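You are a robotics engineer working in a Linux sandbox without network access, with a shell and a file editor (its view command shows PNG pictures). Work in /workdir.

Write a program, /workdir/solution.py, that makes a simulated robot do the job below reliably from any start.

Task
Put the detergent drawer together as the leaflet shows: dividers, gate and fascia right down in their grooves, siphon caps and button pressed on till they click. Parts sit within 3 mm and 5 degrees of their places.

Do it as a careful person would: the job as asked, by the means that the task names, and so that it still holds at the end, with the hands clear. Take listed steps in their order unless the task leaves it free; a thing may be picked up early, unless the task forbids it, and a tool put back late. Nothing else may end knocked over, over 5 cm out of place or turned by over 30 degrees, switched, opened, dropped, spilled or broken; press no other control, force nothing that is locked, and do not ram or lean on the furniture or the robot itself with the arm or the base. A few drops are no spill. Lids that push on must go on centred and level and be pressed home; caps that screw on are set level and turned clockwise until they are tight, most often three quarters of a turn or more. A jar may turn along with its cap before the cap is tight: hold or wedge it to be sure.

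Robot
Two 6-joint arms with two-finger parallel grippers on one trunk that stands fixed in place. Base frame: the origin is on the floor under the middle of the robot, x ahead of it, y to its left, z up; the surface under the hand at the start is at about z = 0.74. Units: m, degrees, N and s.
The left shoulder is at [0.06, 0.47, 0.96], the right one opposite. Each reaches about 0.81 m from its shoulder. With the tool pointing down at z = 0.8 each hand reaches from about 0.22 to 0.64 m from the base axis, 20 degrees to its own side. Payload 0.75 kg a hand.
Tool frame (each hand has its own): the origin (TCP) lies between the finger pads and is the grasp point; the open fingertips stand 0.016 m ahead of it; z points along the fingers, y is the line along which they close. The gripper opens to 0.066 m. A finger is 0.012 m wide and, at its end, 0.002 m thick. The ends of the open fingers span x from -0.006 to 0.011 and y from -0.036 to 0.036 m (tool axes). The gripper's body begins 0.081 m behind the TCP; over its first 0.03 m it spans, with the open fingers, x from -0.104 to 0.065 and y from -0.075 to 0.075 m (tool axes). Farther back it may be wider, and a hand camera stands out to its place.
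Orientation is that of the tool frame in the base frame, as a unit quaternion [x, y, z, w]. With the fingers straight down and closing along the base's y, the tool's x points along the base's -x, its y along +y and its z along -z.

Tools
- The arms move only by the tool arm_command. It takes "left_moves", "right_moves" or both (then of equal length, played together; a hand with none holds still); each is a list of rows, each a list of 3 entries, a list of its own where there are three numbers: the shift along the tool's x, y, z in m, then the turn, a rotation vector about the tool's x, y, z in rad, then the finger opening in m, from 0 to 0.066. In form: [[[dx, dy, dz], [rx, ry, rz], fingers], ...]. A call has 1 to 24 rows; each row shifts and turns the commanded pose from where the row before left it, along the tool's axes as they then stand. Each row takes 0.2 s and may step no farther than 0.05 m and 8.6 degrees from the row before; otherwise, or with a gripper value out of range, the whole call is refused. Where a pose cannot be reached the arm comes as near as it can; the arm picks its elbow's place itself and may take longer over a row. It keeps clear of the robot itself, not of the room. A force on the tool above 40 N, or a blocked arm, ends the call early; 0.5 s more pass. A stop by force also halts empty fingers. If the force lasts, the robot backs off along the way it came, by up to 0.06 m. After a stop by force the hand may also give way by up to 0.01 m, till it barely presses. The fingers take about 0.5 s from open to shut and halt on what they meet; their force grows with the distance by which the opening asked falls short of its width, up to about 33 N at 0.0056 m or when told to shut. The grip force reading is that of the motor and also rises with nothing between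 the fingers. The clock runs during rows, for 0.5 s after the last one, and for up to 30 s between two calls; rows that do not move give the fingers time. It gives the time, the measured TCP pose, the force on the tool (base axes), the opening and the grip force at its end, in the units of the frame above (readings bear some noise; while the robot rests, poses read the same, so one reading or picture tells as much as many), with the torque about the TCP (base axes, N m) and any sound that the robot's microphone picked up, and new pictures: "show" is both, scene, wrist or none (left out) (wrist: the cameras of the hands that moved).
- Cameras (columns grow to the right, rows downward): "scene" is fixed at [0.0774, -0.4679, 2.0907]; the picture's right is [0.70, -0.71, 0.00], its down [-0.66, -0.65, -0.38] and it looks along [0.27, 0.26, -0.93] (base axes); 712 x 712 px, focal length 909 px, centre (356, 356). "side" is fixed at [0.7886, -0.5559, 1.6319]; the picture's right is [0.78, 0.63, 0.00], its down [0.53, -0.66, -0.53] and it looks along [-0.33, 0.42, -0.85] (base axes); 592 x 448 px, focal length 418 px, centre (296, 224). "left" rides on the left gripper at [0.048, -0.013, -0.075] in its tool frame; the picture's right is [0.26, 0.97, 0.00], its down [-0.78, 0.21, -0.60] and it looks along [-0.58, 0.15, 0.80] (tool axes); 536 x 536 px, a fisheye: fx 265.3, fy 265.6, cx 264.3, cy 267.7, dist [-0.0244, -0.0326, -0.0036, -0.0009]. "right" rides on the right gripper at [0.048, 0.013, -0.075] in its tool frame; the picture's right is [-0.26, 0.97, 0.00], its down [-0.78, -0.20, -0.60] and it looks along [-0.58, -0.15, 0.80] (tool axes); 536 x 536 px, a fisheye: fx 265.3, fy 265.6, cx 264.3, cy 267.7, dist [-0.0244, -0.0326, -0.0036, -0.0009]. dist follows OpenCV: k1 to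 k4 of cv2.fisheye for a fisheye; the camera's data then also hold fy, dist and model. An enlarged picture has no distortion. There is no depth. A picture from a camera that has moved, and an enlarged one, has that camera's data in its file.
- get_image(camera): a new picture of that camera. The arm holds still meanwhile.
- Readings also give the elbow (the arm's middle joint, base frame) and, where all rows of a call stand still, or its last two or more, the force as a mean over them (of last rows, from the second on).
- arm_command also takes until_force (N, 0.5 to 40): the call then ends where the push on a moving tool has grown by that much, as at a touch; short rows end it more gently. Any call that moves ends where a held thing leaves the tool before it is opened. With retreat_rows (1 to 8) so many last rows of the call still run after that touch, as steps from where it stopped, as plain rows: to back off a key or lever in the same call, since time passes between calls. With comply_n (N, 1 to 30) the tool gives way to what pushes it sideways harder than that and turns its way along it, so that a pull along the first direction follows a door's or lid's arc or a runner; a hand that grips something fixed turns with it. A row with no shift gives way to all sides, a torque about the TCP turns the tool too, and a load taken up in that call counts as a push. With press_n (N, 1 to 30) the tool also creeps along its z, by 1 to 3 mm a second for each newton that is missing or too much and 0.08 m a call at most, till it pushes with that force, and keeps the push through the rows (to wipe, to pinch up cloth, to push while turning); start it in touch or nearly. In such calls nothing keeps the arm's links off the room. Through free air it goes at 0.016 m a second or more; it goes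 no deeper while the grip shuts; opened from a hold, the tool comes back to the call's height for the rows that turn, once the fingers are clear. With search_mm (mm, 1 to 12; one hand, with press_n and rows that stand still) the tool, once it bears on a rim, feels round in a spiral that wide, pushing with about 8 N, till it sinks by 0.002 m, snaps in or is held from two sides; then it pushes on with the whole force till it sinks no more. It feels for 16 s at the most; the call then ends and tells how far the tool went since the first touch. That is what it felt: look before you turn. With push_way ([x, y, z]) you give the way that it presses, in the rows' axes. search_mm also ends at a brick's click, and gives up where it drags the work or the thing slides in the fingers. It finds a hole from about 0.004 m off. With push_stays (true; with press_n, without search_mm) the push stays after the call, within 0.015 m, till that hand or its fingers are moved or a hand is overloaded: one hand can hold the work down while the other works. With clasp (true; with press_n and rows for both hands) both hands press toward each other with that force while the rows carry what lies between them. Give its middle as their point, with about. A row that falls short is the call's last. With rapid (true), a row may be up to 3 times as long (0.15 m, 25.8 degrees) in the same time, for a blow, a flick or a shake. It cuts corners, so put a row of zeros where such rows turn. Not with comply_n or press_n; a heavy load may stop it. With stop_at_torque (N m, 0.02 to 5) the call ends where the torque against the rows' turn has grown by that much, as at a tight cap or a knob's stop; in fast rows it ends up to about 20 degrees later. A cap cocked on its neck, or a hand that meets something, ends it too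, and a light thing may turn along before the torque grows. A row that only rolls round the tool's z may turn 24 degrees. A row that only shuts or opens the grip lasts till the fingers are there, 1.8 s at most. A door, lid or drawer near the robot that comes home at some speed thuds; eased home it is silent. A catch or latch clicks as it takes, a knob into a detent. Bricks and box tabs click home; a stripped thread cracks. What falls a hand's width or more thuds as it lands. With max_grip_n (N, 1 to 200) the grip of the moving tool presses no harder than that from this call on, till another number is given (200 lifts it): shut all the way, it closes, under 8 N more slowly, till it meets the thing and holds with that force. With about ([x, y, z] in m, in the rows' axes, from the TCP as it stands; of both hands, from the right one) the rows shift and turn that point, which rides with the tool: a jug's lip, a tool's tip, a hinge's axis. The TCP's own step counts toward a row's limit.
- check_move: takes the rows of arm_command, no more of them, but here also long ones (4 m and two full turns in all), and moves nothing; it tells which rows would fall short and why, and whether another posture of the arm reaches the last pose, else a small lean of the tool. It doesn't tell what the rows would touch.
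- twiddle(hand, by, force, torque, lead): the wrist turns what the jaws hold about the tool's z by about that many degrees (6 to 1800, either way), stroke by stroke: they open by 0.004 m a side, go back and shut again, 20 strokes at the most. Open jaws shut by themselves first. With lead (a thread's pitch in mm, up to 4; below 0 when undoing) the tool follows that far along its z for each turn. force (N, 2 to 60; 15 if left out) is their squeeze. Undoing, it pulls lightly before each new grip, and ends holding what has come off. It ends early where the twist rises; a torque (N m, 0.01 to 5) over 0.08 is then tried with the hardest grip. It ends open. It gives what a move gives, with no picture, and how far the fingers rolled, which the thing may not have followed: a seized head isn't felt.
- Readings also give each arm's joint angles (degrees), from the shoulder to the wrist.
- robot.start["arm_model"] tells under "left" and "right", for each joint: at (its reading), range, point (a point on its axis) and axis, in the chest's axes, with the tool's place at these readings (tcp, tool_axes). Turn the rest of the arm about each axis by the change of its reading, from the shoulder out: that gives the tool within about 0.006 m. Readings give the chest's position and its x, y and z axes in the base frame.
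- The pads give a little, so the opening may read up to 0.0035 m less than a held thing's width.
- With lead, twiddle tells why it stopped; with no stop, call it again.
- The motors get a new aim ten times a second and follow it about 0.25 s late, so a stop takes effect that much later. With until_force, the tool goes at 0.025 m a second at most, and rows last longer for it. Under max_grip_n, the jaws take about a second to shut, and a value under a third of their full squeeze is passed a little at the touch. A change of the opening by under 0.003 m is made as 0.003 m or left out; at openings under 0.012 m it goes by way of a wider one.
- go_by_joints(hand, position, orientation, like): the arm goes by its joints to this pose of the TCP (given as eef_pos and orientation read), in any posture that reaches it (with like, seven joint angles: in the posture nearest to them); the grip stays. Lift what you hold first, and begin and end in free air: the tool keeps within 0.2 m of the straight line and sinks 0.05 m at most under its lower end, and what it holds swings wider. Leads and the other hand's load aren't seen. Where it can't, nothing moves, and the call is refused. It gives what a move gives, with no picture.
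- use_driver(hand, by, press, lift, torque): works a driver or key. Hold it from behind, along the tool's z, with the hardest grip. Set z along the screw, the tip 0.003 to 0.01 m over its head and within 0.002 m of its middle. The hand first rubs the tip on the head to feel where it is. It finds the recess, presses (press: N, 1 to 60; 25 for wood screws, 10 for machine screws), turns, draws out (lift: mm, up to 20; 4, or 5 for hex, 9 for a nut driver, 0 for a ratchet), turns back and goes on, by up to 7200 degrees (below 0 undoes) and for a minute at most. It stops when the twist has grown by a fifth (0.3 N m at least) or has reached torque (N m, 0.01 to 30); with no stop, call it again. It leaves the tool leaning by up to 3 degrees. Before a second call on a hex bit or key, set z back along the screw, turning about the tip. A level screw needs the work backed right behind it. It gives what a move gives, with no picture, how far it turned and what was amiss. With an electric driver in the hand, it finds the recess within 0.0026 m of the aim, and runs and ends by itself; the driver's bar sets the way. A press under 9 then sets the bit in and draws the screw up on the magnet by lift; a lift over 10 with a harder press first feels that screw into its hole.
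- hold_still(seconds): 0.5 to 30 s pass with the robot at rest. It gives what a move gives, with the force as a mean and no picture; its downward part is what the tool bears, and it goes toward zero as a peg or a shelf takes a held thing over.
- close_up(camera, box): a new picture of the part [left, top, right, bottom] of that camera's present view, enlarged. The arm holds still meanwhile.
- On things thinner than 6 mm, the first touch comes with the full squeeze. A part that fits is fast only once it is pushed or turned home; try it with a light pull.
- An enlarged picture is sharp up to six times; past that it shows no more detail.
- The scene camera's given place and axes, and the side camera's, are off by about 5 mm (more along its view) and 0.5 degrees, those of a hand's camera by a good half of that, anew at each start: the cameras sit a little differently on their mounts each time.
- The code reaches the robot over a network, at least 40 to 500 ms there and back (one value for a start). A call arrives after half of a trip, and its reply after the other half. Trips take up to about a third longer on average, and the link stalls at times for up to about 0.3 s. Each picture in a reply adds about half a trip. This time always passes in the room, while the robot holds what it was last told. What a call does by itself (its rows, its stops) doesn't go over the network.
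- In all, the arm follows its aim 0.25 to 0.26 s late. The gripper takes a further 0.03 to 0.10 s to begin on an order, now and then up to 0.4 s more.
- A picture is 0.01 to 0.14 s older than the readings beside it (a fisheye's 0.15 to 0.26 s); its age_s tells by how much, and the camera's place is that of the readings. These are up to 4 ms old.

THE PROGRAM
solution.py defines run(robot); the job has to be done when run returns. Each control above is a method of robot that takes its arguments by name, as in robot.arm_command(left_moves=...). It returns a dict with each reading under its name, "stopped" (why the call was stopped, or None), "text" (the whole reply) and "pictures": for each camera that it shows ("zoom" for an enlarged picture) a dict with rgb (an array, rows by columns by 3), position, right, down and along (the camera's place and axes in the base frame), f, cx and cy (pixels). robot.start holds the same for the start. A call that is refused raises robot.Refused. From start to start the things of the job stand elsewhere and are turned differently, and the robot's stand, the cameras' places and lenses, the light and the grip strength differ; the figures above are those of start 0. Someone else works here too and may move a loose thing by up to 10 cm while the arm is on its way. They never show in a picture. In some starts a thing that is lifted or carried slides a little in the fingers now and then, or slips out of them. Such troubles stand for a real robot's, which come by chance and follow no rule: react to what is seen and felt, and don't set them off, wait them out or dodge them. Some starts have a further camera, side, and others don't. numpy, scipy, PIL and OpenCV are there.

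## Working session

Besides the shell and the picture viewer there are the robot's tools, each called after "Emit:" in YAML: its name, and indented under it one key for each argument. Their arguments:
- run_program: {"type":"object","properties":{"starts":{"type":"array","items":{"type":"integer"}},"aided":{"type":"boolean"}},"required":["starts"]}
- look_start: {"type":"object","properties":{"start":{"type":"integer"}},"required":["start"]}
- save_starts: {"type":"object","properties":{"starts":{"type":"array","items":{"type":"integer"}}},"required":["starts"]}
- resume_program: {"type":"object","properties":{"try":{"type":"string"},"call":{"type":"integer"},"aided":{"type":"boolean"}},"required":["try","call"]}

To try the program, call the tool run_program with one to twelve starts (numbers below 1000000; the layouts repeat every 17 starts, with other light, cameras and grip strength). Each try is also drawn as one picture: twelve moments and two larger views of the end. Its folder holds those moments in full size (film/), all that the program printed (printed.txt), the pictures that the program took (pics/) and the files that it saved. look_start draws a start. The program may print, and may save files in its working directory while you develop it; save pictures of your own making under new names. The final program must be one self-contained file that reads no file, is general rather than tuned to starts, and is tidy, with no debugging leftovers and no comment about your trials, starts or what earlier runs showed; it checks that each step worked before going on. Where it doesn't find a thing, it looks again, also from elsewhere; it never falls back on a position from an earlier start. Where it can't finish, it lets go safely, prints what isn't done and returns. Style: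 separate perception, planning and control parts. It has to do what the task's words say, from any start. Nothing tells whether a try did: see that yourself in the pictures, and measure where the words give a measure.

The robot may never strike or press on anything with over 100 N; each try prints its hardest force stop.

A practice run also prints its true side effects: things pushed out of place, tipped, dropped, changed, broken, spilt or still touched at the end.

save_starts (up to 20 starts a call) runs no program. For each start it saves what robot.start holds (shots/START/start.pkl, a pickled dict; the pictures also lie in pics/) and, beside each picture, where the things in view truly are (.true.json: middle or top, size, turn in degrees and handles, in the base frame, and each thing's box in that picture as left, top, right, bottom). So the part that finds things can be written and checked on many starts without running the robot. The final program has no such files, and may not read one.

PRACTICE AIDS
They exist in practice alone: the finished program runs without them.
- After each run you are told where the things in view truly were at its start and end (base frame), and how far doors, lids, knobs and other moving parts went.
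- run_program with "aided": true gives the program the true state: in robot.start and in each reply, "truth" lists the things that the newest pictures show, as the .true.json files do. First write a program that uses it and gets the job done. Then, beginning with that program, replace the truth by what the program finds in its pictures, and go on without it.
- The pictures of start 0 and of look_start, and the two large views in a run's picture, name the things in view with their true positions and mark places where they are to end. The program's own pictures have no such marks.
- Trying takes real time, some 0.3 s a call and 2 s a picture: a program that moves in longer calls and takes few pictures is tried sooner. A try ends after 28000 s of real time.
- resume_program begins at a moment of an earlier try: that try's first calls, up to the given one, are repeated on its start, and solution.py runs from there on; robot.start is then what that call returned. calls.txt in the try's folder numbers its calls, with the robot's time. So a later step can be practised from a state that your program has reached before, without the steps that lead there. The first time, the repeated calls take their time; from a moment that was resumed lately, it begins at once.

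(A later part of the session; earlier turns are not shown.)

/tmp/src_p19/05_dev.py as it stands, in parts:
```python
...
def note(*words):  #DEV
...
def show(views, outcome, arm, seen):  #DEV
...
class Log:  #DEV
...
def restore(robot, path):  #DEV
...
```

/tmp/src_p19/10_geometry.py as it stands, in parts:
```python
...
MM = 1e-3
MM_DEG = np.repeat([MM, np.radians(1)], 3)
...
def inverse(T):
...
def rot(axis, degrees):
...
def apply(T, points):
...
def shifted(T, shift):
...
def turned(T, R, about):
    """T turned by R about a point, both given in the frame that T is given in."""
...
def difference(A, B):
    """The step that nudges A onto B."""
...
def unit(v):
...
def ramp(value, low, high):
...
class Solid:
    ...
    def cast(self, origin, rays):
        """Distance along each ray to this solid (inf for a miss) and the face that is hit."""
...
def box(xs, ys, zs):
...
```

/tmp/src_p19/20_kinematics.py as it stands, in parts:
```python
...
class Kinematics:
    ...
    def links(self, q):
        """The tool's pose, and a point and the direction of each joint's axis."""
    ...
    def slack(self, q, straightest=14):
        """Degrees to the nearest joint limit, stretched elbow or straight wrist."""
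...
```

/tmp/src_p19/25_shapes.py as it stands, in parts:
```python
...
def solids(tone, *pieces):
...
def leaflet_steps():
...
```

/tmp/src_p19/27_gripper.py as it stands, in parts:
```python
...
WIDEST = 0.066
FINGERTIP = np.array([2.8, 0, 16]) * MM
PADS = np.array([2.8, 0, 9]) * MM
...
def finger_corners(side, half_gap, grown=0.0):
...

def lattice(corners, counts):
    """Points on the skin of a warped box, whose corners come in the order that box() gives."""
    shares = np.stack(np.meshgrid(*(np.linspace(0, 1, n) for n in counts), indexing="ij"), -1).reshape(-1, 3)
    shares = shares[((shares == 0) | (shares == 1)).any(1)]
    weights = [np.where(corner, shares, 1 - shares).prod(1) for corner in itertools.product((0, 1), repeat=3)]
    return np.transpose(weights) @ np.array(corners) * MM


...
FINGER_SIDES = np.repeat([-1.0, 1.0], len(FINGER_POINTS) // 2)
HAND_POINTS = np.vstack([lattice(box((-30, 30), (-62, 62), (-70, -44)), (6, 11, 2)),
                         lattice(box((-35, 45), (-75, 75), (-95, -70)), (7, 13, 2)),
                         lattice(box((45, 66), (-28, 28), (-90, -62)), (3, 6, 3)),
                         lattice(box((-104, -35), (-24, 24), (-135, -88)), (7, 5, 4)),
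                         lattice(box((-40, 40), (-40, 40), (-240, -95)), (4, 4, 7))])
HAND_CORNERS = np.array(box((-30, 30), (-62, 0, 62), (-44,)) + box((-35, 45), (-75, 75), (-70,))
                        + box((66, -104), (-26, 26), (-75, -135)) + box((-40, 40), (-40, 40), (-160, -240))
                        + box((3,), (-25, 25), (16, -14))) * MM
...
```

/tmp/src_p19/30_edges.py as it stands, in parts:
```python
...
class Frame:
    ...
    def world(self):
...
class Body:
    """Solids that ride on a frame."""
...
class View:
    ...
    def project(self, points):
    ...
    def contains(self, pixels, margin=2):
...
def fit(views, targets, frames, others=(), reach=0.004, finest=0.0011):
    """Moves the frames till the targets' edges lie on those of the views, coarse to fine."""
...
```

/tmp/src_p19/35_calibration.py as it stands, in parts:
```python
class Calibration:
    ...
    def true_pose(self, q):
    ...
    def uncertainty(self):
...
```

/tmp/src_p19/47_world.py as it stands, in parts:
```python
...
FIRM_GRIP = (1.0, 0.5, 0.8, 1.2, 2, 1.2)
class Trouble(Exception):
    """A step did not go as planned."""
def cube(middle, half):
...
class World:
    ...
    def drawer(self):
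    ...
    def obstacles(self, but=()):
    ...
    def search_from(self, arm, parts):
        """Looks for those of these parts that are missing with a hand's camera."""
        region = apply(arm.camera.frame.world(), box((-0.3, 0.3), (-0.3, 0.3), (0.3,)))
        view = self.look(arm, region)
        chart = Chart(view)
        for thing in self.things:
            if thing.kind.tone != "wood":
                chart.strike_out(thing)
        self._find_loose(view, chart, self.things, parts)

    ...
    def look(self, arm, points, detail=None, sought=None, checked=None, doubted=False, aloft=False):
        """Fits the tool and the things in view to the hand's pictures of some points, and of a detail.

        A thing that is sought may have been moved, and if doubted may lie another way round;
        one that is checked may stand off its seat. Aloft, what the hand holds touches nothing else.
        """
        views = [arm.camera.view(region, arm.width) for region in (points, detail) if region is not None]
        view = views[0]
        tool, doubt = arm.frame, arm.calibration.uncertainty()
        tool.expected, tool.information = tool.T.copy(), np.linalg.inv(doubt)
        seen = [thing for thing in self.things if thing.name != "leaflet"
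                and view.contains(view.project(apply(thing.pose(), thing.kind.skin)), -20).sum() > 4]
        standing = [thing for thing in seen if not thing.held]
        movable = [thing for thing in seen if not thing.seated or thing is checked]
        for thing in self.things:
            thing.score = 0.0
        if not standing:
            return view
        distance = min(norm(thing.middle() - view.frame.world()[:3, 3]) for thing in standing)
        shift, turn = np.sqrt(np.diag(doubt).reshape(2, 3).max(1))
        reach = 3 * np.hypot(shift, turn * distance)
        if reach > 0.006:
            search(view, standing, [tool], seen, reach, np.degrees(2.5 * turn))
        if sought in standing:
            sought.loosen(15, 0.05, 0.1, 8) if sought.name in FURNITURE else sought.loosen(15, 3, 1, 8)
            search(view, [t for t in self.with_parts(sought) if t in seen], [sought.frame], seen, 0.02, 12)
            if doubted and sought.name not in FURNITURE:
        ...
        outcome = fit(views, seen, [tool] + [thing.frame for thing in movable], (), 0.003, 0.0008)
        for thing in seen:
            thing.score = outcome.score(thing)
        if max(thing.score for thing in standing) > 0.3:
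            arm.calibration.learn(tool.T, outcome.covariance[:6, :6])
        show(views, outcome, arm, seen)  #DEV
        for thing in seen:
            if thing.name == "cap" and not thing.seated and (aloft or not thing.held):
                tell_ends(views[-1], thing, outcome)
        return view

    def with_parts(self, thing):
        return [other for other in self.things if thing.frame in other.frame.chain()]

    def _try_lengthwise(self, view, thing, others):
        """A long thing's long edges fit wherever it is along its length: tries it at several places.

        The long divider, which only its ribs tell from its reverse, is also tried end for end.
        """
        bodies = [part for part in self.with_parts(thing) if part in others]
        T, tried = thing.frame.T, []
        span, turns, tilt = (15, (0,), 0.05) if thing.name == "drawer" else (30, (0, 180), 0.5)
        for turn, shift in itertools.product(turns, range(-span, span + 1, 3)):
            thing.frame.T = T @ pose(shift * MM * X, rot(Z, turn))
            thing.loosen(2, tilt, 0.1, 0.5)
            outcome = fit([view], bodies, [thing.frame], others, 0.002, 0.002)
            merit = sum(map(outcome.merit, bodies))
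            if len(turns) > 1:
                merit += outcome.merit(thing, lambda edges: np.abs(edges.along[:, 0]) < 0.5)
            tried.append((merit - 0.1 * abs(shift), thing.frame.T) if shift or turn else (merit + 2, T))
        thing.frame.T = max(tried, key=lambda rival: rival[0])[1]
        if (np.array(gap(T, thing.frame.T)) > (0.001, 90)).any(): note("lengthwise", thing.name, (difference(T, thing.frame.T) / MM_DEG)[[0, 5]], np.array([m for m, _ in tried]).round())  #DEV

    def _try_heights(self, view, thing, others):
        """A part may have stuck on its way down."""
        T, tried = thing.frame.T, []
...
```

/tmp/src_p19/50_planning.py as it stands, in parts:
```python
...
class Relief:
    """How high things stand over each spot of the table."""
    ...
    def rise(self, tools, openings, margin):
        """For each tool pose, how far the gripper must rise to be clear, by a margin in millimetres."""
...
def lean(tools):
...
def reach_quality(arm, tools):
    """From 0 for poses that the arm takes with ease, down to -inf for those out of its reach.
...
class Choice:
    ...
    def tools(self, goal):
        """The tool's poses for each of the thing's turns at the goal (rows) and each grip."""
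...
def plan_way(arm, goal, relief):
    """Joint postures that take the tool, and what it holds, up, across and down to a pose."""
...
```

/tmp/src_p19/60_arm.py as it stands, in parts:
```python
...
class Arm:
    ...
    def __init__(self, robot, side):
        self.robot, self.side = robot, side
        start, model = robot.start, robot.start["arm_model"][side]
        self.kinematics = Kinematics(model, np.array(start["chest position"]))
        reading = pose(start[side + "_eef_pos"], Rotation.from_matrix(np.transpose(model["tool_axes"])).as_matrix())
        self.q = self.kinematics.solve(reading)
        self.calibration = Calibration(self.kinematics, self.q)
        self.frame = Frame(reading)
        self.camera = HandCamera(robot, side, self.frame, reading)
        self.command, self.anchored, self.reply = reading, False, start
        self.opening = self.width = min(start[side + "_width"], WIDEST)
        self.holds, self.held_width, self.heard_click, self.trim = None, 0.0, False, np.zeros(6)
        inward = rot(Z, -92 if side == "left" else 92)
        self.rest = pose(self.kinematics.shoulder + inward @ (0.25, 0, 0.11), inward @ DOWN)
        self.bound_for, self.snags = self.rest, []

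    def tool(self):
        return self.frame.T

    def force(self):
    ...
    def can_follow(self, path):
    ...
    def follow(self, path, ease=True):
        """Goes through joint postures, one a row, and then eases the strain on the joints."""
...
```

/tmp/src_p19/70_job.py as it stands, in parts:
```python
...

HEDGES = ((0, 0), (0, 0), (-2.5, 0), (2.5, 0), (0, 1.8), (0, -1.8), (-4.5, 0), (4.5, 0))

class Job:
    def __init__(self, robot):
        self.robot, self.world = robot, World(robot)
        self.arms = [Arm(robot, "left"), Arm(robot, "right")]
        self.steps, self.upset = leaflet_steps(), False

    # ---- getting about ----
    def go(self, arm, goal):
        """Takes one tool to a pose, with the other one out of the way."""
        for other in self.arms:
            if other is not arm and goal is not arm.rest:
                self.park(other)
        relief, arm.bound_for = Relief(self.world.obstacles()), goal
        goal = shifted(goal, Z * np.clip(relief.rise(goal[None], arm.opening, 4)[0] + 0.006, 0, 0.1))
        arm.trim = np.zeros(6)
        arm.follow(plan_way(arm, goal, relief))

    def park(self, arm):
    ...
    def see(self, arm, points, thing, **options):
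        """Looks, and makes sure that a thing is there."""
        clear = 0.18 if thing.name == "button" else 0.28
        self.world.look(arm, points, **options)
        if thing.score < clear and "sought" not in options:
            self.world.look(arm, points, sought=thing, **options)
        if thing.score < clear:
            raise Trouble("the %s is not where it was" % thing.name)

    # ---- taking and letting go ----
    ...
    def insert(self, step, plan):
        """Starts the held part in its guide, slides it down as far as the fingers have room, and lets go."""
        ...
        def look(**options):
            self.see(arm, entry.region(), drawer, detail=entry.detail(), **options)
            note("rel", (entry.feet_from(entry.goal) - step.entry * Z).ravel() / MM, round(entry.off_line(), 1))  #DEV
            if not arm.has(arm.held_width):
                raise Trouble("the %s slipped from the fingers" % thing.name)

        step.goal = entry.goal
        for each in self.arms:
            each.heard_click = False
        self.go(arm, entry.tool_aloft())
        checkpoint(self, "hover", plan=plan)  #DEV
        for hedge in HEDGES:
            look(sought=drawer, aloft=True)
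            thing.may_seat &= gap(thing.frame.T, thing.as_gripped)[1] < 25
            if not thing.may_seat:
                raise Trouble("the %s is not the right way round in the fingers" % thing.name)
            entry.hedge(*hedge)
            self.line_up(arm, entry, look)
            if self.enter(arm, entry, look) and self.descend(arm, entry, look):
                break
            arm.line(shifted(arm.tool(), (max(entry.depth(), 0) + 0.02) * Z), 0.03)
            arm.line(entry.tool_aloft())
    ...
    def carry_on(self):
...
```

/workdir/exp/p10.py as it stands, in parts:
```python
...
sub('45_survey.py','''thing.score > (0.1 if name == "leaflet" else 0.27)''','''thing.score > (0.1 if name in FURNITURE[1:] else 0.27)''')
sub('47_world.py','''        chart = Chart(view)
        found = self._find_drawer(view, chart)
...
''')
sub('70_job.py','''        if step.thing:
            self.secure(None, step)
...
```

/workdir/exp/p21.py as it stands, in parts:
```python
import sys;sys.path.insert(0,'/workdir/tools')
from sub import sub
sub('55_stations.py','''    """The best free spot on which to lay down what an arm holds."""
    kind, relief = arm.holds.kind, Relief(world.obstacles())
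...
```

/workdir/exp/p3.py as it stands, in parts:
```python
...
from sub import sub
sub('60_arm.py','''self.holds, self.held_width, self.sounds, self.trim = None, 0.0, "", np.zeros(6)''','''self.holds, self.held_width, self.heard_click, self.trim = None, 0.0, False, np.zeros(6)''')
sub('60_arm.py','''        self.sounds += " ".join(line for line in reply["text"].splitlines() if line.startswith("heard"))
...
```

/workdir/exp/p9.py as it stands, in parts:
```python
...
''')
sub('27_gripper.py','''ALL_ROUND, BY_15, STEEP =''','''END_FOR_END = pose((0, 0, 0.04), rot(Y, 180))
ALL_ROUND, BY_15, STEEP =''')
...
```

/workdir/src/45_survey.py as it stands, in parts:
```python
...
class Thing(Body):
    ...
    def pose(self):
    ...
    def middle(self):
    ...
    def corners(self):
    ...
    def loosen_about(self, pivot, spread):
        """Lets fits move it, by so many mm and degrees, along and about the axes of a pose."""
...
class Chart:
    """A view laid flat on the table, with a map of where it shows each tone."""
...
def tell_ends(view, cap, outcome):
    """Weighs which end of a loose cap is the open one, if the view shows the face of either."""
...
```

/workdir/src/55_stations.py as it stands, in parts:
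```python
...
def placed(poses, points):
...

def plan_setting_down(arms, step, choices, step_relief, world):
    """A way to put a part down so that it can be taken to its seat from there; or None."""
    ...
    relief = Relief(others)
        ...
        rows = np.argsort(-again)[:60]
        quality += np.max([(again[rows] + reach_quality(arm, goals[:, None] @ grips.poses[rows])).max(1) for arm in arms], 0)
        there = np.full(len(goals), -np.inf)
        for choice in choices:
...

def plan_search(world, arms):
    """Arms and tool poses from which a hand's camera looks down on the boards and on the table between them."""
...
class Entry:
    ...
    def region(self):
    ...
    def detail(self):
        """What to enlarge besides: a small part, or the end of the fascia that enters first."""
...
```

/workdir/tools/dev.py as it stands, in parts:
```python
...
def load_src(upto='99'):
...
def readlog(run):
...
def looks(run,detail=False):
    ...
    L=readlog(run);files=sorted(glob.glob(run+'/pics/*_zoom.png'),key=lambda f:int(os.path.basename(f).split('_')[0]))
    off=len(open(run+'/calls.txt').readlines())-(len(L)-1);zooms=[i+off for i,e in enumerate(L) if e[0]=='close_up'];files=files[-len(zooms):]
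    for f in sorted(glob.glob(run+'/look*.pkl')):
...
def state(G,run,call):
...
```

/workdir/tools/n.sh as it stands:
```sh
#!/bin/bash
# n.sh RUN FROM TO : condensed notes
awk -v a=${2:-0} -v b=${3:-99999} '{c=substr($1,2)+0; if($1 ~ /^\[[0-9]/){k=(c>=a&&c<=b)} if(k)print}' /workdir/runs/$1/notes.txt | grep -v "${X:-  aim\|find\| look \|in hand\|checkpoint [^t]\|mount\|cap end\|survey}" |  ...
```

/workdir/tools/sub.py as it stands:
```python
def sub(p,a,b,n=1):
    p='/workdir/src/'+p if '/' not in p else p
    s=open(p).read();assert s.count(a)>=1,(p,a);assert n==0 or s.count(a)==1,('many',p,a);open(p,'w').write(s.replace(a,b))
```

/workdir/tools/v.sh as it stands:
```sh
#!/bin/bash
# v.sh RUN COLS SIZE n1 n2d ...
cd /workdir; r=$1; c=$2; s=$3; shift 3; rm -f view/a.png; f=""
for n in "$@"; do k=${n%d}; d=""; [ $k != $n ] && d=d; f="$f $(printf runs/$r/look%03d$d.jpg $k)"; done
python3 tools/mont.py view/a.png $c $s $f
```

```bash
cd /workdir && cat > exp/p22.py <<'EOF'
import sys;sys.path.insert(0,'/workdir/tools')
from sub import sub
sub('55_stations.py','''        quality += np.max([(again[rows] + reach_quality(arm, goals[:, None] @ grips.poses[rows])).max(1) for arm in arms], 0)
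''','''        tools = goals[:, None] @ grips.poses[rows]
        again = again[rows] - 2 * over_drawer(world, tools)
        quality += np.max([(again + reach_quality(arm, tools)).max(1) for arm in arms], 0)
        quality -= 3 * (norm(goals[:, :3, 3] - thing.pose()[:3, 3], axis=1) < 0.06) * (goals[:, :3, 2] @ thing.pose()[:3, 2] > 0.8)
''')
sub('55_stations.py','''def plan_setting_down(arms''','''def over_drawer(world, tools):
    """From 0 to 1: how far a leaning hand hangs into the circle in which the drawer turns."""
    hands = tools[..., :3, 3] - 0.11 * tools[..., :3, 2]
    return ramp(lean(tools), 15, 35) * (1 - ramp(norm((hands - world.drawer.middle())[..., :2], axis=-1), 0.17, 0.27))


def plan_setting_down(arms''')
EOF
python3 exp/p22.py; export OMP_NUM_THREADS=1 OPENBLAS_NUM_THREADS=1; (python3 exp/dry.py 039_start101:211 039_start101 039_start86 039_start92 039_start100 > /tmp/o1.txt 2>&1 & python3 exp/dry.py 039_start89 039_start98 039_start96 039_start97 038_start81 038_start74 > /tmp/o2.txt 2>&1; wait); cat /tmp/o1.txt /tmp/o2.txt
```

```text
039_start101:211 sh:D2 sh:3 ga:3 ca:6 ca:DS4 co:2 bu:D3 fa:2 42
039_start101 lo:1 sh:S1 sh:3 ga:3 ca:7 ca:S4 co:2 bu:D3 fa:2 38
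039_start86 lo:2 sh:2 sh:3 ga:S1 ca:5 ca:2 co:2 bu:D4 fa:3 30
039_start92 lo:3 sh:1 sh:S1 ga:2 ca:5 ca:D5 co:2 bu:S6 fa:2 38
039_start100 lo:1 sh:S2 sh:2 ga:3 ca:4 ca:DS4 co:2 bu:3 fa:7 45
039_start89 lo:1 sh:S1 sh:1 ga:1 ca:3 ca:D4 co:2 bu:S5 fa:2 41
039_start98 lo:1 sh:S1 sh:2 ga:1 ca:4 ca:D4 co:2 bu:D3 fa:1 43
039_start96 lo:2 sh:S2 sh:1 ga:3 ca:5 ca:D4 co:2 bu:S4 fa:2 50
039_start97 lo:1 sh:S1 sh:3 ga:1 ca:2 ca:4 co:2 bu:D3 fa:1 35
038_start81 lo:1 sh:S1 sh:3 ga:1 ca:D4 ca:D3 co:3 bu:DS3 fa:2 58
038_start74 lo:1 sh:3 sh:C(fa)2 ga:1 ca:4 ca:5 co:2 bu:D4 fa:S1 34
```

```bash
cd /workdir && cp -r src /tmp/src_p22 && cat > exp/p23.py <<'EOF'
import sys;sys.path.insert(0,'/workdir/tools')
from sub import sub
sub('27_gripper.py','''def lattice(corners''','''def hand_shapes(width):
    """What a hand hides from the other one's camera."""
    fingers = [finger_corners(side, width / 2 / MM, 1.0) for side in (-1, 1)]
    return solids("robot", *fingers, *(corners for corners, _ in HAND_BOXES))


def lattice(corners''')
sub('27_gripper.py','''HAND_POINTS = np.vstack([lattice(box((-30, 30), (-62, 62), (-70, -44)), (6, 11, 2)),
                         lattice(box((-35, 45), (-75, 75), (-95, -70)), (7, 13, 2)),
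                         lattice(box((45, 66), (-28, 28), (-90, -62)), (3, 6, 3)),
                         lattice(box((-104, -35), (-24, 24), (-135, -88)), (7, 5, 4)),
                         lattice(box((-40, 40), (-40, 40), (-240, -95)), (4, 4, 7))])
''','''HAND_BOXES = [(box((-30, 30), (-62, 62), (-70, -44)), (6, 11, 2)),
              (box((-35, 45), (-75, 75), (-95, -70)), (7, 13, 2)),
              (box((45, 66), (-28, 28), (-90, -62)), (3, 6, 3)),
              (box((-104, -35), (-24, 24), (-135, -88)), (7, 5, 4)),
              (box((-40, 40), (-40, 40), (-240, -95)), (4, 4, 7))]
HAND_POINTS = np.vstack([lattice(corners, counts) for corners, counts in HAND_BOXES])
''')
sub('55_stations.py','''def plan_search(world, arms):''','''def apart(tools, other):
    """For each tool pose, how far its hand stays from the other arm."""
    elbow, wrist = other.kinematics.links(other.q)[1][2:4]
    points = np.vstack([apply(other.tool(), HAND_POINTS[::3]), np.linspace(elbow, wrist, 12)])
    return cKDTree(points).query(placed(tools, HAND_CORNERS))[0].min(-1)


def plan_side_view(watcher, holder, relief):
    """A way for the free hand to where its camera sees the part in the other one from the side; or None."""
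    def axes(ahead, up):
        return np.c_[unit(np.cross(np.cross(ahead, up), ahead)), unit(np.cross(ahead, up)), ahead]

    thing, hand = holder.holds, Body(hand_shapes(holder.width), holder.frame)
    camera, points = watcher.camera.nominal, apply(thing.pose(), thing.kind.skin[:40])
    gaze = axes(unit(unit(FINGERTIP - camera[:3, 3]) + 0.6 * Z), X)
    offers = []
    for yaw, dip, distance in itertools.product(range(0, 360, 15), (20, 28, 36, 44), (0.2, 0.25, 0.3, 0.36)):
        sight = rot(Z, yaw) @ rot(Y, dip) @ X
        eye = thing.middle() - distance * sight
        turns = np.array([rot(sight, roll) @ axes(sight, Z) @ gaze.T for roll in (0, -30, 30, -60, 60)])
        tools = np.array([pose(eye - R @ camera[:3, 3], R) for R in turns])
        quality = reach_quality(watcher, tools) + (lean(tools) / 52) ** 2 - np.array([0, 0.05, 0.05, 0.2, 0.2])
        if quality.max() > -np.inf:
            hidden = cast([hand, *relief.bodies], eye, unit(points - eye))[0] < norm(points - eye, axis=1)
            quality += 3 * abs(sight @ holder.tool()[:3, 1]) - dip / 30 - 6 * distance - 6 * hidden.mean()
            offers += [offer for offer in zip(quality, tools) if offer[0] > -np.inf]
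    for _, tool in sorted(offers, key=lambda offer: -offer[0]):
        if relief.rise(tool[None], WIDEST, 14)[0] < -0.02 and apart(tool[None], holder)[0] > 0.12:
            way = plan_way(watcher, tool, relief)
            if watcher.can_follow(way) and apart(np.array([watcher.calibration.true_pose(q) for q in way]), holder).min() > 0.1:
                return way
    return None


def plan_search(world, arms):''')
EOF
python3 exp/p23.py; cat > exp/sw.py <<'EOF'
"""side views at stored hover states"""
import sys,time,re;sys.path.insert(0,'tools')
from dev import *
G=load_src();globals().update(G)
for run in sys.argv[1:]:
  for l in open('runs/%s/notes.txt'%run):
    if 'checkpoint hover' in l:
        call=int(l[1:].split()[0]);J,ex=state(G,run,call);arm=ex['plan'].arm;other=[a for a in J.arms if a is not arm][0];t0=time.time()
        way=plan_side_view(other,arm,Relief(J.world.obstacles()))
        if way is None: print(run,call,arm.holds.name,'NONE');continue
        T=other.calibration.true_pose(way[-1]);eye=(T@other.camera.nominal)[:3,3];s=arm.holds.middle()-eye
        print(run,call,arm.holds.name[:5],arm.side,'dist %.2f dip %.0f face %.2f'%(norm(s),np.degrees(np.arcsin(-unit(s)[2])),abs(unit(s)@arm.tool()[:3,1])),T[:3,3].round(2),np.degrees(way[-1]).round(),'slack %.0f'%other.kinematics.slack(way[-1]),len(way),'%.1fs'%(time.time()-t0))
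EOF
python3 exp/sw.py 039_start101 039_start97 039_start100
```

```text
039_start101 38 long  right dist 0.36 dip 20 face 0.53 [0.37 0.1  0.92] [ -42.   22.  132. -155.   58.  -39.] slack 20 23 0.7s
039_start101 86 short left dist 0.36 dip 28 face 0.86 [0.11 0.02 0.96] [ 107.   44.   71.  -70.  100. -116.] slack 25 16 0.6s
039_start97 90 long  right dist 0.36 dip 20 face 0.94 [0.35 0.21 0.92] [ -24.   14.  150. -140.   71.  -38.] slack 28 20 0.6s
039_start97 135 short left dist 0.36 dip 20 face 0.94 [ 0.17 -0.05  0.93] [101.  33.  97. -68.  89.   8.] slack 37 11 0.6s
039_start97 161 short left dist 0.36 dip 28 face 0.88 [ 0.1  -0.05  0.95] [ 111.   26.  105.  -71.   85. -103.] slack 41 14 0.6s
039_start97 252 gate left dist 0.36 dip 20 face 0.86 [ 0.15 -0.06  0.93] [105.  25. 112. -76.  79.  12.] slack 45 12 0.6s
039_start97 287 cap right dist 0.30 dip 28 face 0.83 [0.2  0.02 0.92] [-97.  37.  87.  70.  84.  -1.] slack 33 12 0.5s
039_start97 414 cap right dist 0.30 dip 28 face 0.80 [0.22 0.08 0.92] [-95.  20. 118.  84.  68. -10.] slack 48 12 0.5s
039_start97 464 cover right dist 0.36 dip 20 face 0.88 [0.35 0.26 0.91] [ -14.   17.  153. -126.   75.  -38.] slack 25 21 0.8s
039_start97 535 butto right dist 0.36 dip 36 face 0.74 [0.23 0.22 0.99] [-77. -30. 153.  90.  30.  23.] slack 16 13 2.4s
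039_start97 598 fasci left dist 0.30 dip 20 face 0.94 [ 0.33 -0.11  0.91] [ 40.  25. 140. 151.  72.   7.] slack 24 22 0.5s
039_start100 35 long  right dist 0.30 dip 20 face 0.86 [0.41 0.06 0.89] [ -38.   35.  117. -143.   63.  -16.] slack 32 24 0.6s
039_start100 82 short left dist 0.36 dip 28 face 0.87 [ 0.15 -0.04  0.96] [ 103.   25.  107.  -76.   83. -102.] slack 43 14 0.5s
039_start100 118 short left dist 0.36 dip 20 face 0.93 [ 0.22 -0.07  0.93] [ 94.  29. 104. -73.  86.  12.] slack 40 11 0.6s
039_start100 150 gate left dist 0.36 dip 20 face 0.93 [ 0.17 -0.06  0.93] [ 97.  38.  87. -61. 102.   9.] slack 24 12 0.6s
039_start100 189 cap right dist 0.36 dip 20 face 0.93 [0.36 0.24 0.9 ] [  -8.   26.  143. -118.   84.   -7.] slack 35 17 0.6s
039_start100 304 cap right dist 0.25 dip 20 face 0.61 [0.31 0.06 0.87] [ -48.   33.  132. -156.   70.   52.] slack 19 23 0.5s
039_start100 353 cover right dist 0.36 dip 20 face 0.85 [0.33 0.16 0.9 ] [ -29.   25.  143. -139.   80.   -5.] slack 35 20 0.6s
039_start100 412 butto right dist 0.30 dip 36 face 0.68 [ 0.23 -0.12  0.95] [-87.  38.  74.  66.  58.  36.] slack 26 12 0.5s
039_start100 457 fasci left dist 0.36 dip 20 face 0.94 [ 0.38 -0.28  0.93] [  1.  21. 141. 111.  83.  19.] slack 37 16 0.7s
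```

```bash
cd /workdir && cat > exp/p24.py <<'EOF'
import sys;sys.path.insert(0,'/workdir/tools')
from sub import sub
sub('47_world.py','''        view = self.look(arm, region)
        chart = Chart(view)
''','''        view = self.look(arm, region)[0]
        chart = Chart(view)
''')
sub('47_world.py','''        views = [arm.camera.view(region, arm.width) for region in (points, detail) if region is not None]
        view = views[0]
        tool, doubt = arm.frame, arm.calibration.uncertainty()
        tool.expected, tool.information = tool.T.copy(), np.linalg.inv(doubt)
        seen = [thing for thing in self.things if thing.name != "leaflet"
                and view.contains(view.project(apply(thing.pose(), thing.kind.skin)), -20).sum() > 4]
        standing = [thing for thing in seen if not thing.held]
        movable = [thing for thing in seen if not thing.seated or thing is checked]
''','''        views = [arm.view(region) for region in (points, detail) if region is not None]
        view, tool, doubt = views[0], arm.frame, arm.loosen()
        seen = self._shown_by(view)
        standing = [thing for thing in seen if not thing.held]
        movable = [thing for thing in seen if thing in (arm.holds, checked) or not (thing.seated or thing.held)]
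''')
sub('47_world.py','''        if not standing:
            return view
''','''        if not standing:
            return views
''')
sub('47_world.py','''                tell_ends(views[-1], thing, outcome)
        return view
''','''                tell_ends(views[-1], thing, outcome)
        return views

    def _shown_by(self, view):
        return [thing for thing in self.things if thing.name != "leaflet"
                and view.contains(view.project(apply(thing.pose(), thing.kind.skin)), -20).sum() > 4]

    def watch(self, watcher, thing, view):
        """Finds how a part lies between the pads, from its own hand's view and one from the side."""
        side, pads = watcher.view(cube(thing.middle(), max(0.04, 0.8 * thing.kind.radius))), thing.frame.parent.T @ pose(PADS)
        seen, T, tried = self._shown_by(side), thing.frame.T, []
        watcher.loosen()
        standing = [other for other in seen if not other.held]
        backdrop = fit([side], standing, [watcher.frame], seen, 0.003, 0.0008)
        stride = min(np.degrees(0.005 / thing.kind.radius), 12)
        for turn, across, along in box((0, -1, 1, -2, 2), (0, -5, 5), (0, -5, 5)):
            thing.frame.T = turned(shifted(T, np.array([across, 0, along]) * MM), rot(Y, turn * stride), PADS)
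            thing.loosen_about(pads, (3, 0.4, 3, 1, 6, 1))
            merit = fit([side, view], [thing], [thing.frame], self.things, 0.003, 0.0015).merit(thing)
            tried.append((merit - 2 * any((turn, across, along)), thing.frame.T))
        thing.frame.T = max(tried, key=lambda rival: rival[0])[1]
        thing.loosen_about(pads, FIRM_GRIP)
        outcome = fit([side, view], [thing], [thing.frame], self.things, 0.0015, 0.0008)
        outcome.groups += backdrop.groups  #DEV
        show([side, view], outcome, watcher, seen)  #DEV
        note("watched", difference(pose(PADS), thing.frame.T @ inverse(T) @ pose(PADS)) / MM_DEG, np.sort([m for m, _ in tried])[::-1][:45:4].round())  #DEV
''')
sub('60_arm.py','''        self.bound_for, self.snags = self.rest, []

    def tool(self):
        return self.frame.T
''','''        self.bound_for, self.snags, self.partner = self.rest, [], None

    def tool(self):
        return self.frame.T

    def view(self, points):
        view = self.camera.view(points, self.width)
        view.blockers.append(Body(hand_shapes(self.partner.width), self.partner.frame))
        return view

    def loosen(self):
        """Lets fits move the tool as far as the calibration is in doubt; tells that covariance."""
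        doubt = self.calibration.uncertainty()
        self.frame.expected, self.frame.information = self.tool().copy(), np.linalg.inv(doubt)
        return doubt
''')
sub('70_job.py','''        self.steps, self.upset = leaflet_steps(), False
''','''        self.arms[0].partner, self.arms[1].partner = self.arms[::-1]
        self.steps, self.upset = leaflet_steps(), False
''')
sub('70_job.py','''        for other in self.arms:
            if other is not arm and goal is not arm.rest:
                self.park(other)
''','''        if goal is not arm.rest:
            self.park(arm.partner)
''')
sub('70_job.py','''        self.world.look(arm, points, **options)
        if thing.score < clear and "sought" not in options:
            self.world.look(arm, points, sought=thing, **options)
        if thing.score < clear:
            raise Trouble("the %s is not where it was" % thing.name)
''','''        views = self.world.look(arm, points, **options)
        if thing.score < clear and "sought" not in options:
            views = self.world.look(arm, points, sought=thing, **options)
        if thing.score < clear:
            raise Trouble("the %s is not where it was" % thing.name)
        return views

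    def post_watcher(self, holder):
        """Brings the free hand to where it sees the held part from the side; tells whether it got there."""
        watcher, drawer = holder.partner, self.world.drawer
        way = not watcher.holds and plan_side_view(watcher, holder, Relief(self.world.obstacles()))
        if not way:
            return False
        watcher.opening = WIDEST
        watcher.follow(way)
        self.world.look(watcher, drawer.corners())
        return drawer.score > 0.35
''')
sub('70_job.py','''            self.see(arm, entry.region(), drawer, detail=entry.detail(), **options)
''','''            views = self.see(arm, entry.region(), drawer, detail=entry.detail(), **options)
            if watched:
                self.world.watch(arm.partner, thing, views[-1])
''')
sub('70_job.py','''        for hedge in HEDGES:
            look(sought=drawer, aloft=True)
''','''        watched = False
        for attempt, hedge in enumerate(HEDGES):
            if attempt == WATCH_FROM:
                watched = self.post_watcher(arm)
            look(sought=drawer, aloft=not watched)
''')
sub('70_job.py','''HEDGES = ''','''WATCH_FROM = 0
HEDGES = ''')
EOF
python3 exp/p24.py; cat > tools/rs.sh <<'EOF'
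#!/bin/bash
# rs.sh RUN CALL : build a solution that resumes from a checkpoint
cat > /workdir/exp/r.py <<F
def run(robot):
    robot=Log(robot);J,ex=restore(robot,'/workdir/runs/$1/state$(printf %03d $2).pkl')
    J.arms[0].partner,J.arms[1].partner=J.arms[::-1]
    for a,b in zip(J.steps,leaflet_steps()):
        for k,v in vars(b).items():
            if k not in vars(a) or k=='approaches': setattr(a,k,v)
    ${3:-pass}
    J.carry_on()
F
/workdir/tools/mk.sh exp/r.py
EOF
tools/rs.sh 039_start101 86 'J.steps[4:]=[]'
```

```text
(no output)
```

Emit:
resume_program:
  try: "runs/039_start101"
  call: 86

```text
start 101: the program ran to its end; ended at 841 s after 289 calls; force stops 0; side effects: none; picture: runs/040_start101/film.png
truly, at the start (base frame, m): detergent drawer middle [0.448, -0.152, 0.764], turned 139.0 degrees; long divider middle [0.52, -0.438, 0.771], turned -90.0 degrees; short divider middle [0.504, 0.108, 0.771], turned -94.0 degrees; short divider middle [0.499, 0.044, 0.771], turned -94.0 degrees; liquid gate middle [0.392, 0.084, 0.776], turned -94.0 degrees; softener cover middle [0.44, -0.438, 0.759], turned -90.0 degrees; drawer fascia middle [0.457, 0.213, 0.784], turned 96.0 degrees; siphon cap middle [0.303, -0.318, 0.748], turned -167.0 degrees; siphon cap middle [0.335, -0.431, 0.757], turned 164.0 degrees; release button middle [0.339, -0.551, 0.757], turned 83.0 degrees; divider board middle [0.455, 0.117, 0.75], turned -94.0 degrees; siphon board middle [0.435, -0.438, 0.751], turned -90.0 degrees
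truly, at the end (base frame, m): detergent drawer middle [0.4, -0.076, 0.764], turned -180.0 degrees; long divider middle [0.4, -0.076, 0.766], turned -180.0 degrees; short divider middle [0.436, -0.104, 0.766], turned 0.0 degrees; short divider middle [0.362, -0.105, 0.766], turned 0.0 degrees; liquid gate middle [0.41, -0.048, 0.771], turned 180.0 degrees; softener cover middle [0.44, -0.438, 0.759], turned -90.0 degrees; drawer fascia middle [0.457, 0.213, 0.784], turned 97.0 degrees; siphon cap middle [0.303, -0.317, 0.748], turned -167.0 degrees; siphon cap middle [0.335, -0.429, 0.757], turned 78.0 degrees; release button middle [0.339, -0.551, 0.757], turned 84.0 degrees
the right arm was stopped: out of reach
the right arm was stopped: out of reach
The drawer is put together.
```

```bash
cd /workdir && X="  aim\|find\|in hand\|checkpoint [^t]\|mount\|cap end\|survey" W=175 tools/n.sh 040_start101 86 175 | sed -E 's/look ([0-9]+) \[[^]]*\]/look \1/' | head -100
```

```text
[86 220s] next short divider -0.6 -0.9 best -0.9
[90 232s] look 19 drawe:0.67 sipho:0.80 divid:0.79 gate:0.52 long :0.52 short:0.45 short:0.31
[91 232s] look 20 drawe:0.67 long :0.80 short:0.35
[92 232s] look 21 drawe:0.67 sipho:0.00 divid:0.24 gate:0.00 long :0.80 short:0.14 short:0.35
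[92 232s] watched [-0.31 -0.04 -0.64 0.17 0.13 -0.26] [ 32. 25. 11. 7. 4. 1. 0. -1. -1. -3. -4. -13.]
[92 232s] rel [ 1.69 5.42 34.69 1.52 5.23 39.24] 22.6
[94 239s] look 22 drawe:0.67 long :0.78 short:0.40
[95 239s] look 23 drawe:0.67 divid:0.00 gate:0.00 long :0.78 short:0.00 short:0.40
[95 239s] watched [-0.3 -0. 0.18 0.06 0.01 0.08] [28. 23. 9. 7. 2. 1. 0. -1. -2. -3. -5. -8.]
[95 239s] rel [0.44 8.11 4.74 0.87 7.89 9.55] 1.7
[97 244s] look 24 drawe:0.66 long :0.79 short:0.42
[98 244s] look 25 drawe:0.66 divid:0.00 gate:0.00 long :0.79 short:0.00 short:0.42
[98 244s] watched [-0.48 0.02 -0.15 0.05 -2.16 0.27] [ 31. 27. 15. 9. 6. 4. 2. 1. -0. -3. -4. -10.]
[98 244s] rel [-0.33 5.13 3.12 -0.3 4.92 7.84] 0.6
[100 248s] look 26 drawe:0.59 long :0.46 short:0.53
[101 248s] look 27 drawe:0.59 divid:0.00 gate:0.00 long :0.46 short:0.00 short:0.53
[101 248s] watched [ 0.01 -0.09 -0.26 -0.01 -0.59 0.25] [29. 27. 17. 12. 10. 6. 5. 2. -1. -1. -3. -7.]
[101 248s] rel [-0.12 0.65 -7.58 0.38 0.47 -3.31] 4.1
[101 248s] down 0.000
[103 255s] look 28 drawe:0.65 long :0.57 short:0.39
[104 255s] look 29 drawe:0.65 divid:0.00 gate:0.00 long :0.57 short:0.00 short:0.39
[104 255s] watched [ 3.32 0.32 3.15 -0.24 4.5 -0.34] [ 4. 2. 2. 1. 0. -0. -1. -1. -2. -2. -4. -9.]
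[104 255s] rel [ -0.19 -6.63 -42.25 -0.49 -6.79 -46.38] 28.8
[107 264s] look 30 drawe:0.68 divid:0.57 long :0.76 short:0.40
[108 264s] look 31 drawe:0.68 sipho:0.00 divid:0.57 gate:0.00 long :0.76 short:0.24 short:0.40
[108 264s] watched [ 0.49 -0.13 -1.44 0.02 0.3 -0.51] [ 28. 25. 10. 6. 6. -0. -2. -3. -5. -8. -8. -11.]
[108 264s] rel [ 1.56 14.24 33.9 1.26 13.66 41.72] 16.7
[110 270s] look 32 drawe:0.66 long :0.67 short:0.43
[111 270s] look 33 drawe:0.66 sipho:0.00 divid:0.11 gate:0.00 long :0.67 short:0.00 short:0.43
[111 270s] watched [ 0.06 0.05 0.17 0.12 -0.27 -0.02] [ 28. 25. 9. 6. 3. 1. -0. -1. -2. -4. -6. -10.]
[111 270s] rel [-0.58 9.01 7.03 -0.36 8.76 12.19] 1.0
[115 279s] look 34 drawe:0.64 long :0.76 short:0.46
[116 279s] look 35 drawe:0.64 divid:0.00 gate:0.00 long :0.76 short:0.00 short:0.46
[116 279s] watched [0.1 0. 0.07 0.08 0.14 0.01] [28. 24. 12. 8. 6. 4. 3. 2. -1. -3. -4. -7.]
[116 279s] rel [-0.11 5.59 3.62 0.19 5.41 8. ] 0.4
[118 284s] look 36 drawe:0.62 long :0.49 short:0.54
[119 284s] look 37 drawe:0.62 divid:0.00 gate:0.00 long :0.49 short:0.00 short:0.54
[119 284s] watched [ 0.01 0.07 0.33 0.14 -0.17 0.05] [29. 26. 18. 14. 10. 6. 5. 3. 1. -2. -5. -7.]
[119 284s] rel [-0.11 0.22 -7.83 0.43 0.04 -3.48] 3.8
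[119 284s] down 0.000
[121 291s] look 38 drawe:0.63 long :0.44 short:0.39
[122 291s] look 39 drawe:0.63 divid:0.00 gate:0.00 long :0.44 short:0.00 short:0.39
[122 291s] watched [-0.28 0.06 0.56 -0.26 -0.67 0.35] [ 5. 2. 2. 1. 0. -0. -1. -1. -2. -3. -4. -8.]
[122 291s] rel [ -0.12 0.34 -43.55 0.27 0.34 -43.04] 32.9
[125 297s] look 40 drawe:0.72 divid:0.83 long :0.52 short:0.49
[125 297s] off seat short divider 0.49 [ 0.03 -0.05 1.15] 1.250
[125 297s] next short divider -2.8 -2.8 best -2.6
[131 320s] look 41 drawe:0.68 divid:0.71 long :0.41 fasci:0.55 short:0.38
[131 320s] take short divider left -2.93 lean 28.0 [-1.08 0. 42.46] 0.003 0.013
[134 326s] look 42 drawe:0.68 divid:0.75 fasci:0.41 short:0.51
[136 329s] look 43 drawe:0.60 divid:0.76 fasci:0.37 short:0.49
[138 333s] gripped [-0.12 -0.26 -0.43] 0.001
[141 336s] look 44 drawe:0.58 divid:0.70 long :0.61 fasci:0.41 short:0.58
[145 351s] look 45 drawe:0.63 sipho:0.78 divid:0.72 gate:0.45 long :0.68 short:0.71 short:0.54
[146 351s] look 46 drawe:0.75 sipho:0.74 long :0.51 short:0.71 short:0.72
[147 351s] look 47 drawe:0.75 divid:0.00 long :0.51 short:0.71 short:0.72
[147 351s] watched [ 0.43 -0.07 -0.88 -0.05 1.57 -0.48] [53. 52. 40. 30. 29. 26. 23. 20. 13. 11. -6. -9.]
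[147 351s] rel [ 1.86 -4.36 31.3 2.6 -4.29 34.1 ] 21.1
[149 358s] look 48 drawe:0.75 sipho:0.75 long :0.51 short:0.62 short:0.67
[150 358s] look 49 drawe:0.75 divid:0.00 long :0.51 short:0.62 short:0.67
[150 358s] watched [ 1.02 -0.11 -0.67 -0.12 1.54 -0.53] [46. 42. 27. 22. 19. 13. 11. 7. 5. -1. -6. -8.]
[150 358s] rel [-0.95 -6.34 4.29 -0.7 -6.16 8.64] 1.6
[152 363s] look 50 drawe:0.47 sipho:0.71 long :0.46 short:0.65 short:0.63
[153 363s] look 51 drawe:0.47 divid:0.00 long :0.46 short:0.65 short:0.63
[153 363s] watched [-0.14 0.23 1.15 0.23 1.59 -0.22] [51. 46. 42. 22. 19. 19. 15. 11. 10. 5. -3. -9.]
[153 363s] rel [ 1.32 -5.23 3.68 0.88 -5. 8.58] 2.2
[155 367s] look 52 drawe:0.54 sipho:0.57 long :0.50 short:0.66 short:0.65
[156 367s] look 53 drawe:0.54 divid:0.00 long :0.50 short:0.66 short:0.65
[156 367s] watched [ 0.67 0.02 -0.02 -0.16 0.64 -0.36] [47. 44. 25. 22. 19. 16. 12. 10. 5. -1. -6. -8.]
[156 367s] rel [-0.39 -4.94 2.36 -0.35 -4.79 6.43] 0.9
[158 372s] look 54 drawe:0.71 sipho:0.68 divid:0.00 long :0.49 short:0.60 short:0.75
[159 372s] look 55 drawe:0.71 divid:0.00 long :0.49 short:0.60 short:0.75
[159 372s] watched [ 0.53 -0.34 -1.38 -0.23 -0.1 0.12] [44. 40. 26. 16. 13. 11. 9. 7. 5. 2. -0. -9.]
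[159 372s] rel [-0.32 0.36 -5.72 -0.46 0.58 -0.93] 1.6
[161 376s] look 56 drawe:0.72 sipho:0.71 divid:0.00 long :0.51 short:0.62 short:0.72
[162 376s] look 57 drawe:0.72 divid:0.00 long :0.51 short:0.62 short:0.72
[162 376s] watched [ 0.21 -0.02 0.01 -0.02 0.46 -0.05] [43. 38. 29. 23. 20. 17. 15. 11. 8. 4. 1. -7.]
[162 376s] rel [-0.26 0.24 -5.8 -0.39 0.47 -0.84] 1.7
[164 380s] look 58 drawe:0.72 sipho:0.72 long :0.51 short:0.61 short:0.72
[165 380s] look 59 drawe:0.72 divid:0.00 long :0.51 short:0.61 short:0.72
[165 380s] watched [ 0.12 0. 0.02 -0.01 0.53 -0.07] [45. 31. 27. 22. 18. 15. 13. 9. 7. 3. -0. -8.]
[165 380s] rel [ 0.09 0.13 -5.29 0.14 0.35 -0.44] 1.5
[167 384s] look 60 drawe:0.73 sipho:0.73 divid:0.00 long :0.51 short:0.62 short:0.72
[168 384s] look 61 drawe:0.73 divid:0.00 long :0.51 short:0.62 short:0.72
[168 384s] watched [-0.01 0.04 0.08 0.02 0.48 -0.08] [47. 42. 28. 21. 18. 17. 15. 11. 8. 3. 1. -8.]
[168 384s] rel [ 0.12 -0.18 -5.13 0.39 0.04 -0.32] 1.6
[171 391s] look 62 drawe:0.73 sipho:0.77 long :0.50 short:0.65 short:0.71
[172 391s] look 63 drawe:0.73 divid:0.00 long :0.50 short:0.65 short:0.71
[172 391s] watched [ 0.39 -0.02 -0.31 0.08 1.68 -0.42] [57. 49. 37. 28. 27. 24. 20. 14. 10. 3. -2. -9.]
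[172 391s] rel [ 0.38 -9.07 31.39 0.01 -8.86 36.03] 16.9
[174 396s] look 64 drawe:0.72 sipho:0.75 long :0.52 short:0.66 short:0.70
[175 396s] look 65 drawe:0.72 divid:0.00 long :0.52 short:0.66 short:0.70
[175 396s] watched [ 0.22 -0.07 -0.46 -0.01 0.97 -0.18] [47. 43. 33. 25. 20. 18. 14. 11. 9. -3. -6. -8.]
[175 396s] rel [ 0.32 -7.49 9.29 0.25 -7.29 13.95] 2.3
```

```bash
cd /workdir && rm -f view/a.png; tools/v.sh 040_start101 3 560 19 21 27 45 47 57
```

```text
(no output)
```

View /workdir/view/a.png

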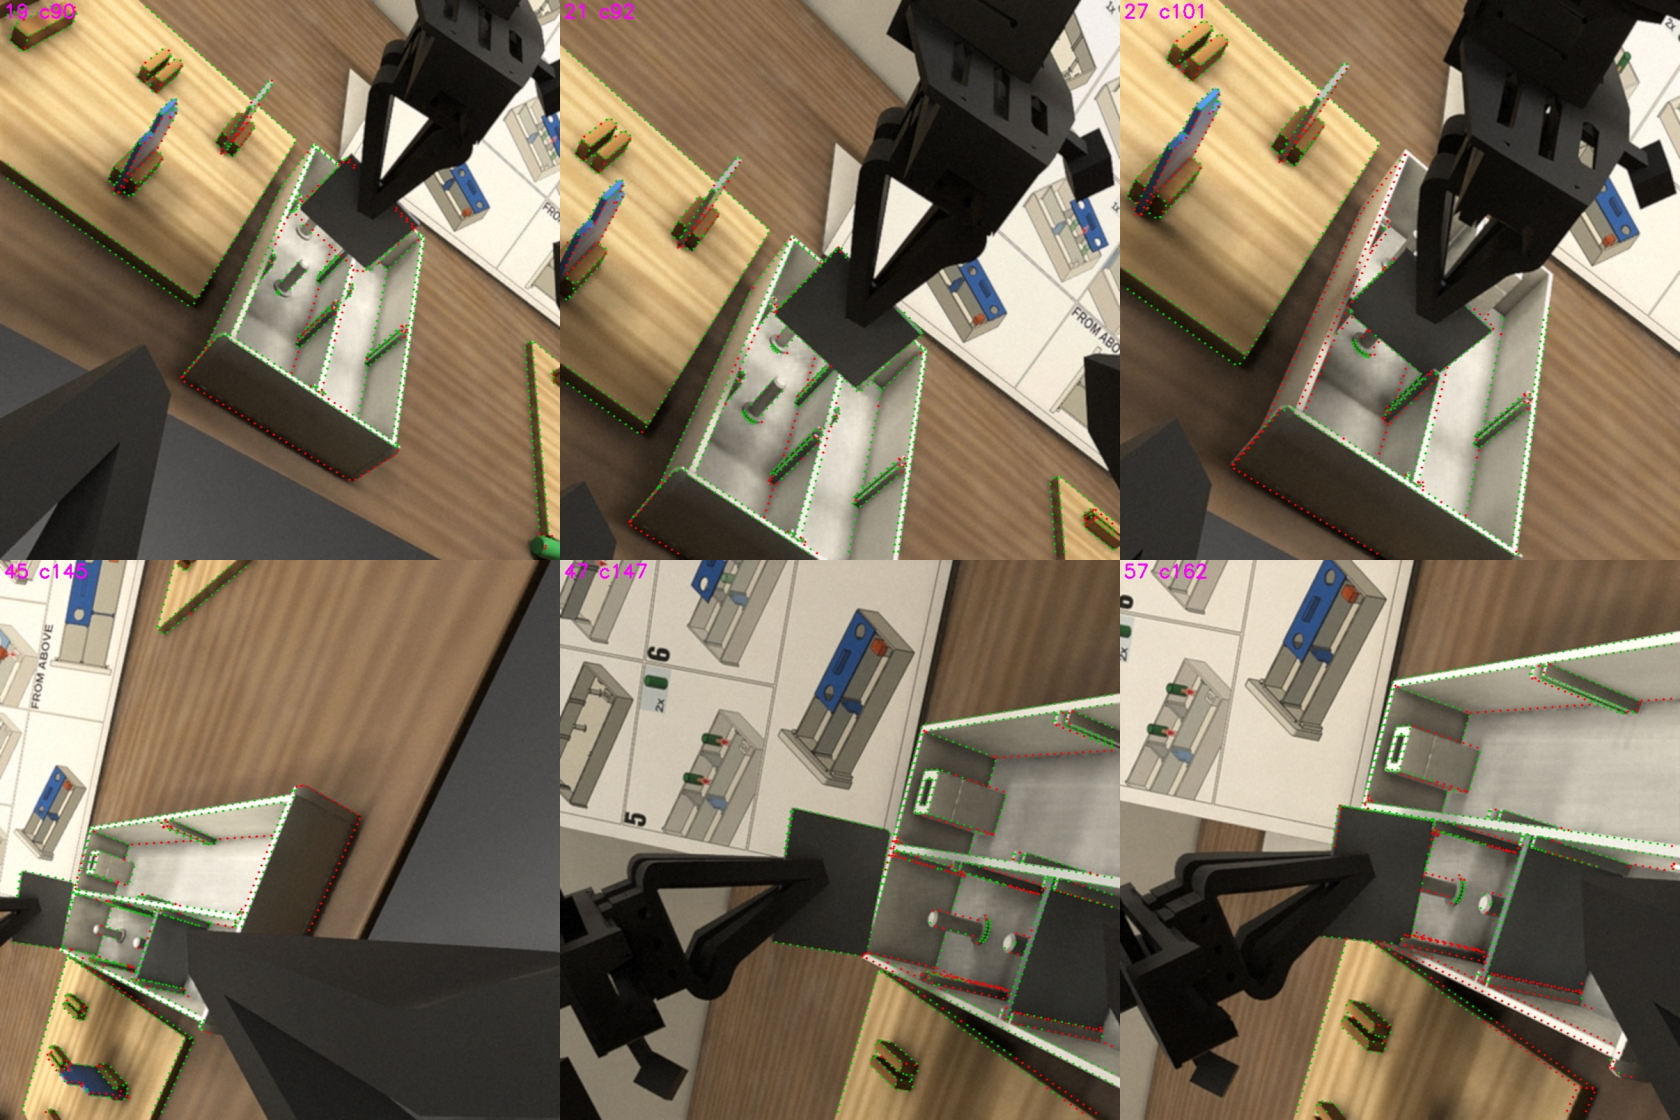

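```bash
cd /workdir && ls runs/040_start101/pics | sed -n 1,3p; python3 - <<'EOF'
import sys;sys.path.insert(0,'tools')
from dev import *
import glob
fs=sorted(glob.glob('runs/040_start101/pics/*_zoom.png'),key=lambda f:int(os.path.basename(f).split('_')[0]))
L=readlog('runs/040_start101');z=[i+86 for i,e in enumerate(L) if e[0]=='close_up'];fs=fs[-len(z):]
ims=[]
for c in (156,159,168):
    im=cv2.imread(fs[z.index(c)]);print(im.shape);im=cv2.rotate(im,cv2.ROTATE_90_CLOCKWISE);h=im.shape[0]
    ims.append(cv2.resize(im[int(.25*h):int(.72*h),int(.2*h):int(.67*h)],(620,620),interpolation=cv2.INTER_CUBIC))
ims2=[]
for c in (155,158,167):
    im=cv2.imread(fs[z.index(c)]);h=im.shape[0]
    ims2.append(cv2.resize(im[int(.15*h):int(.85*h),int(.15*h):int(.85*h)],(620,620),interpolation=cv2.INTER_CUBIC))
cv2.imwrite('view/a.png',np.vstack([np.hstack(ims),np.hstack(ims2)]))
EOF
```

```text
116_zoom.json
116_zoom.png
117_zoom.json
(536, 536, 3)
(536, 536, 3)
(536, 536, 3)
```

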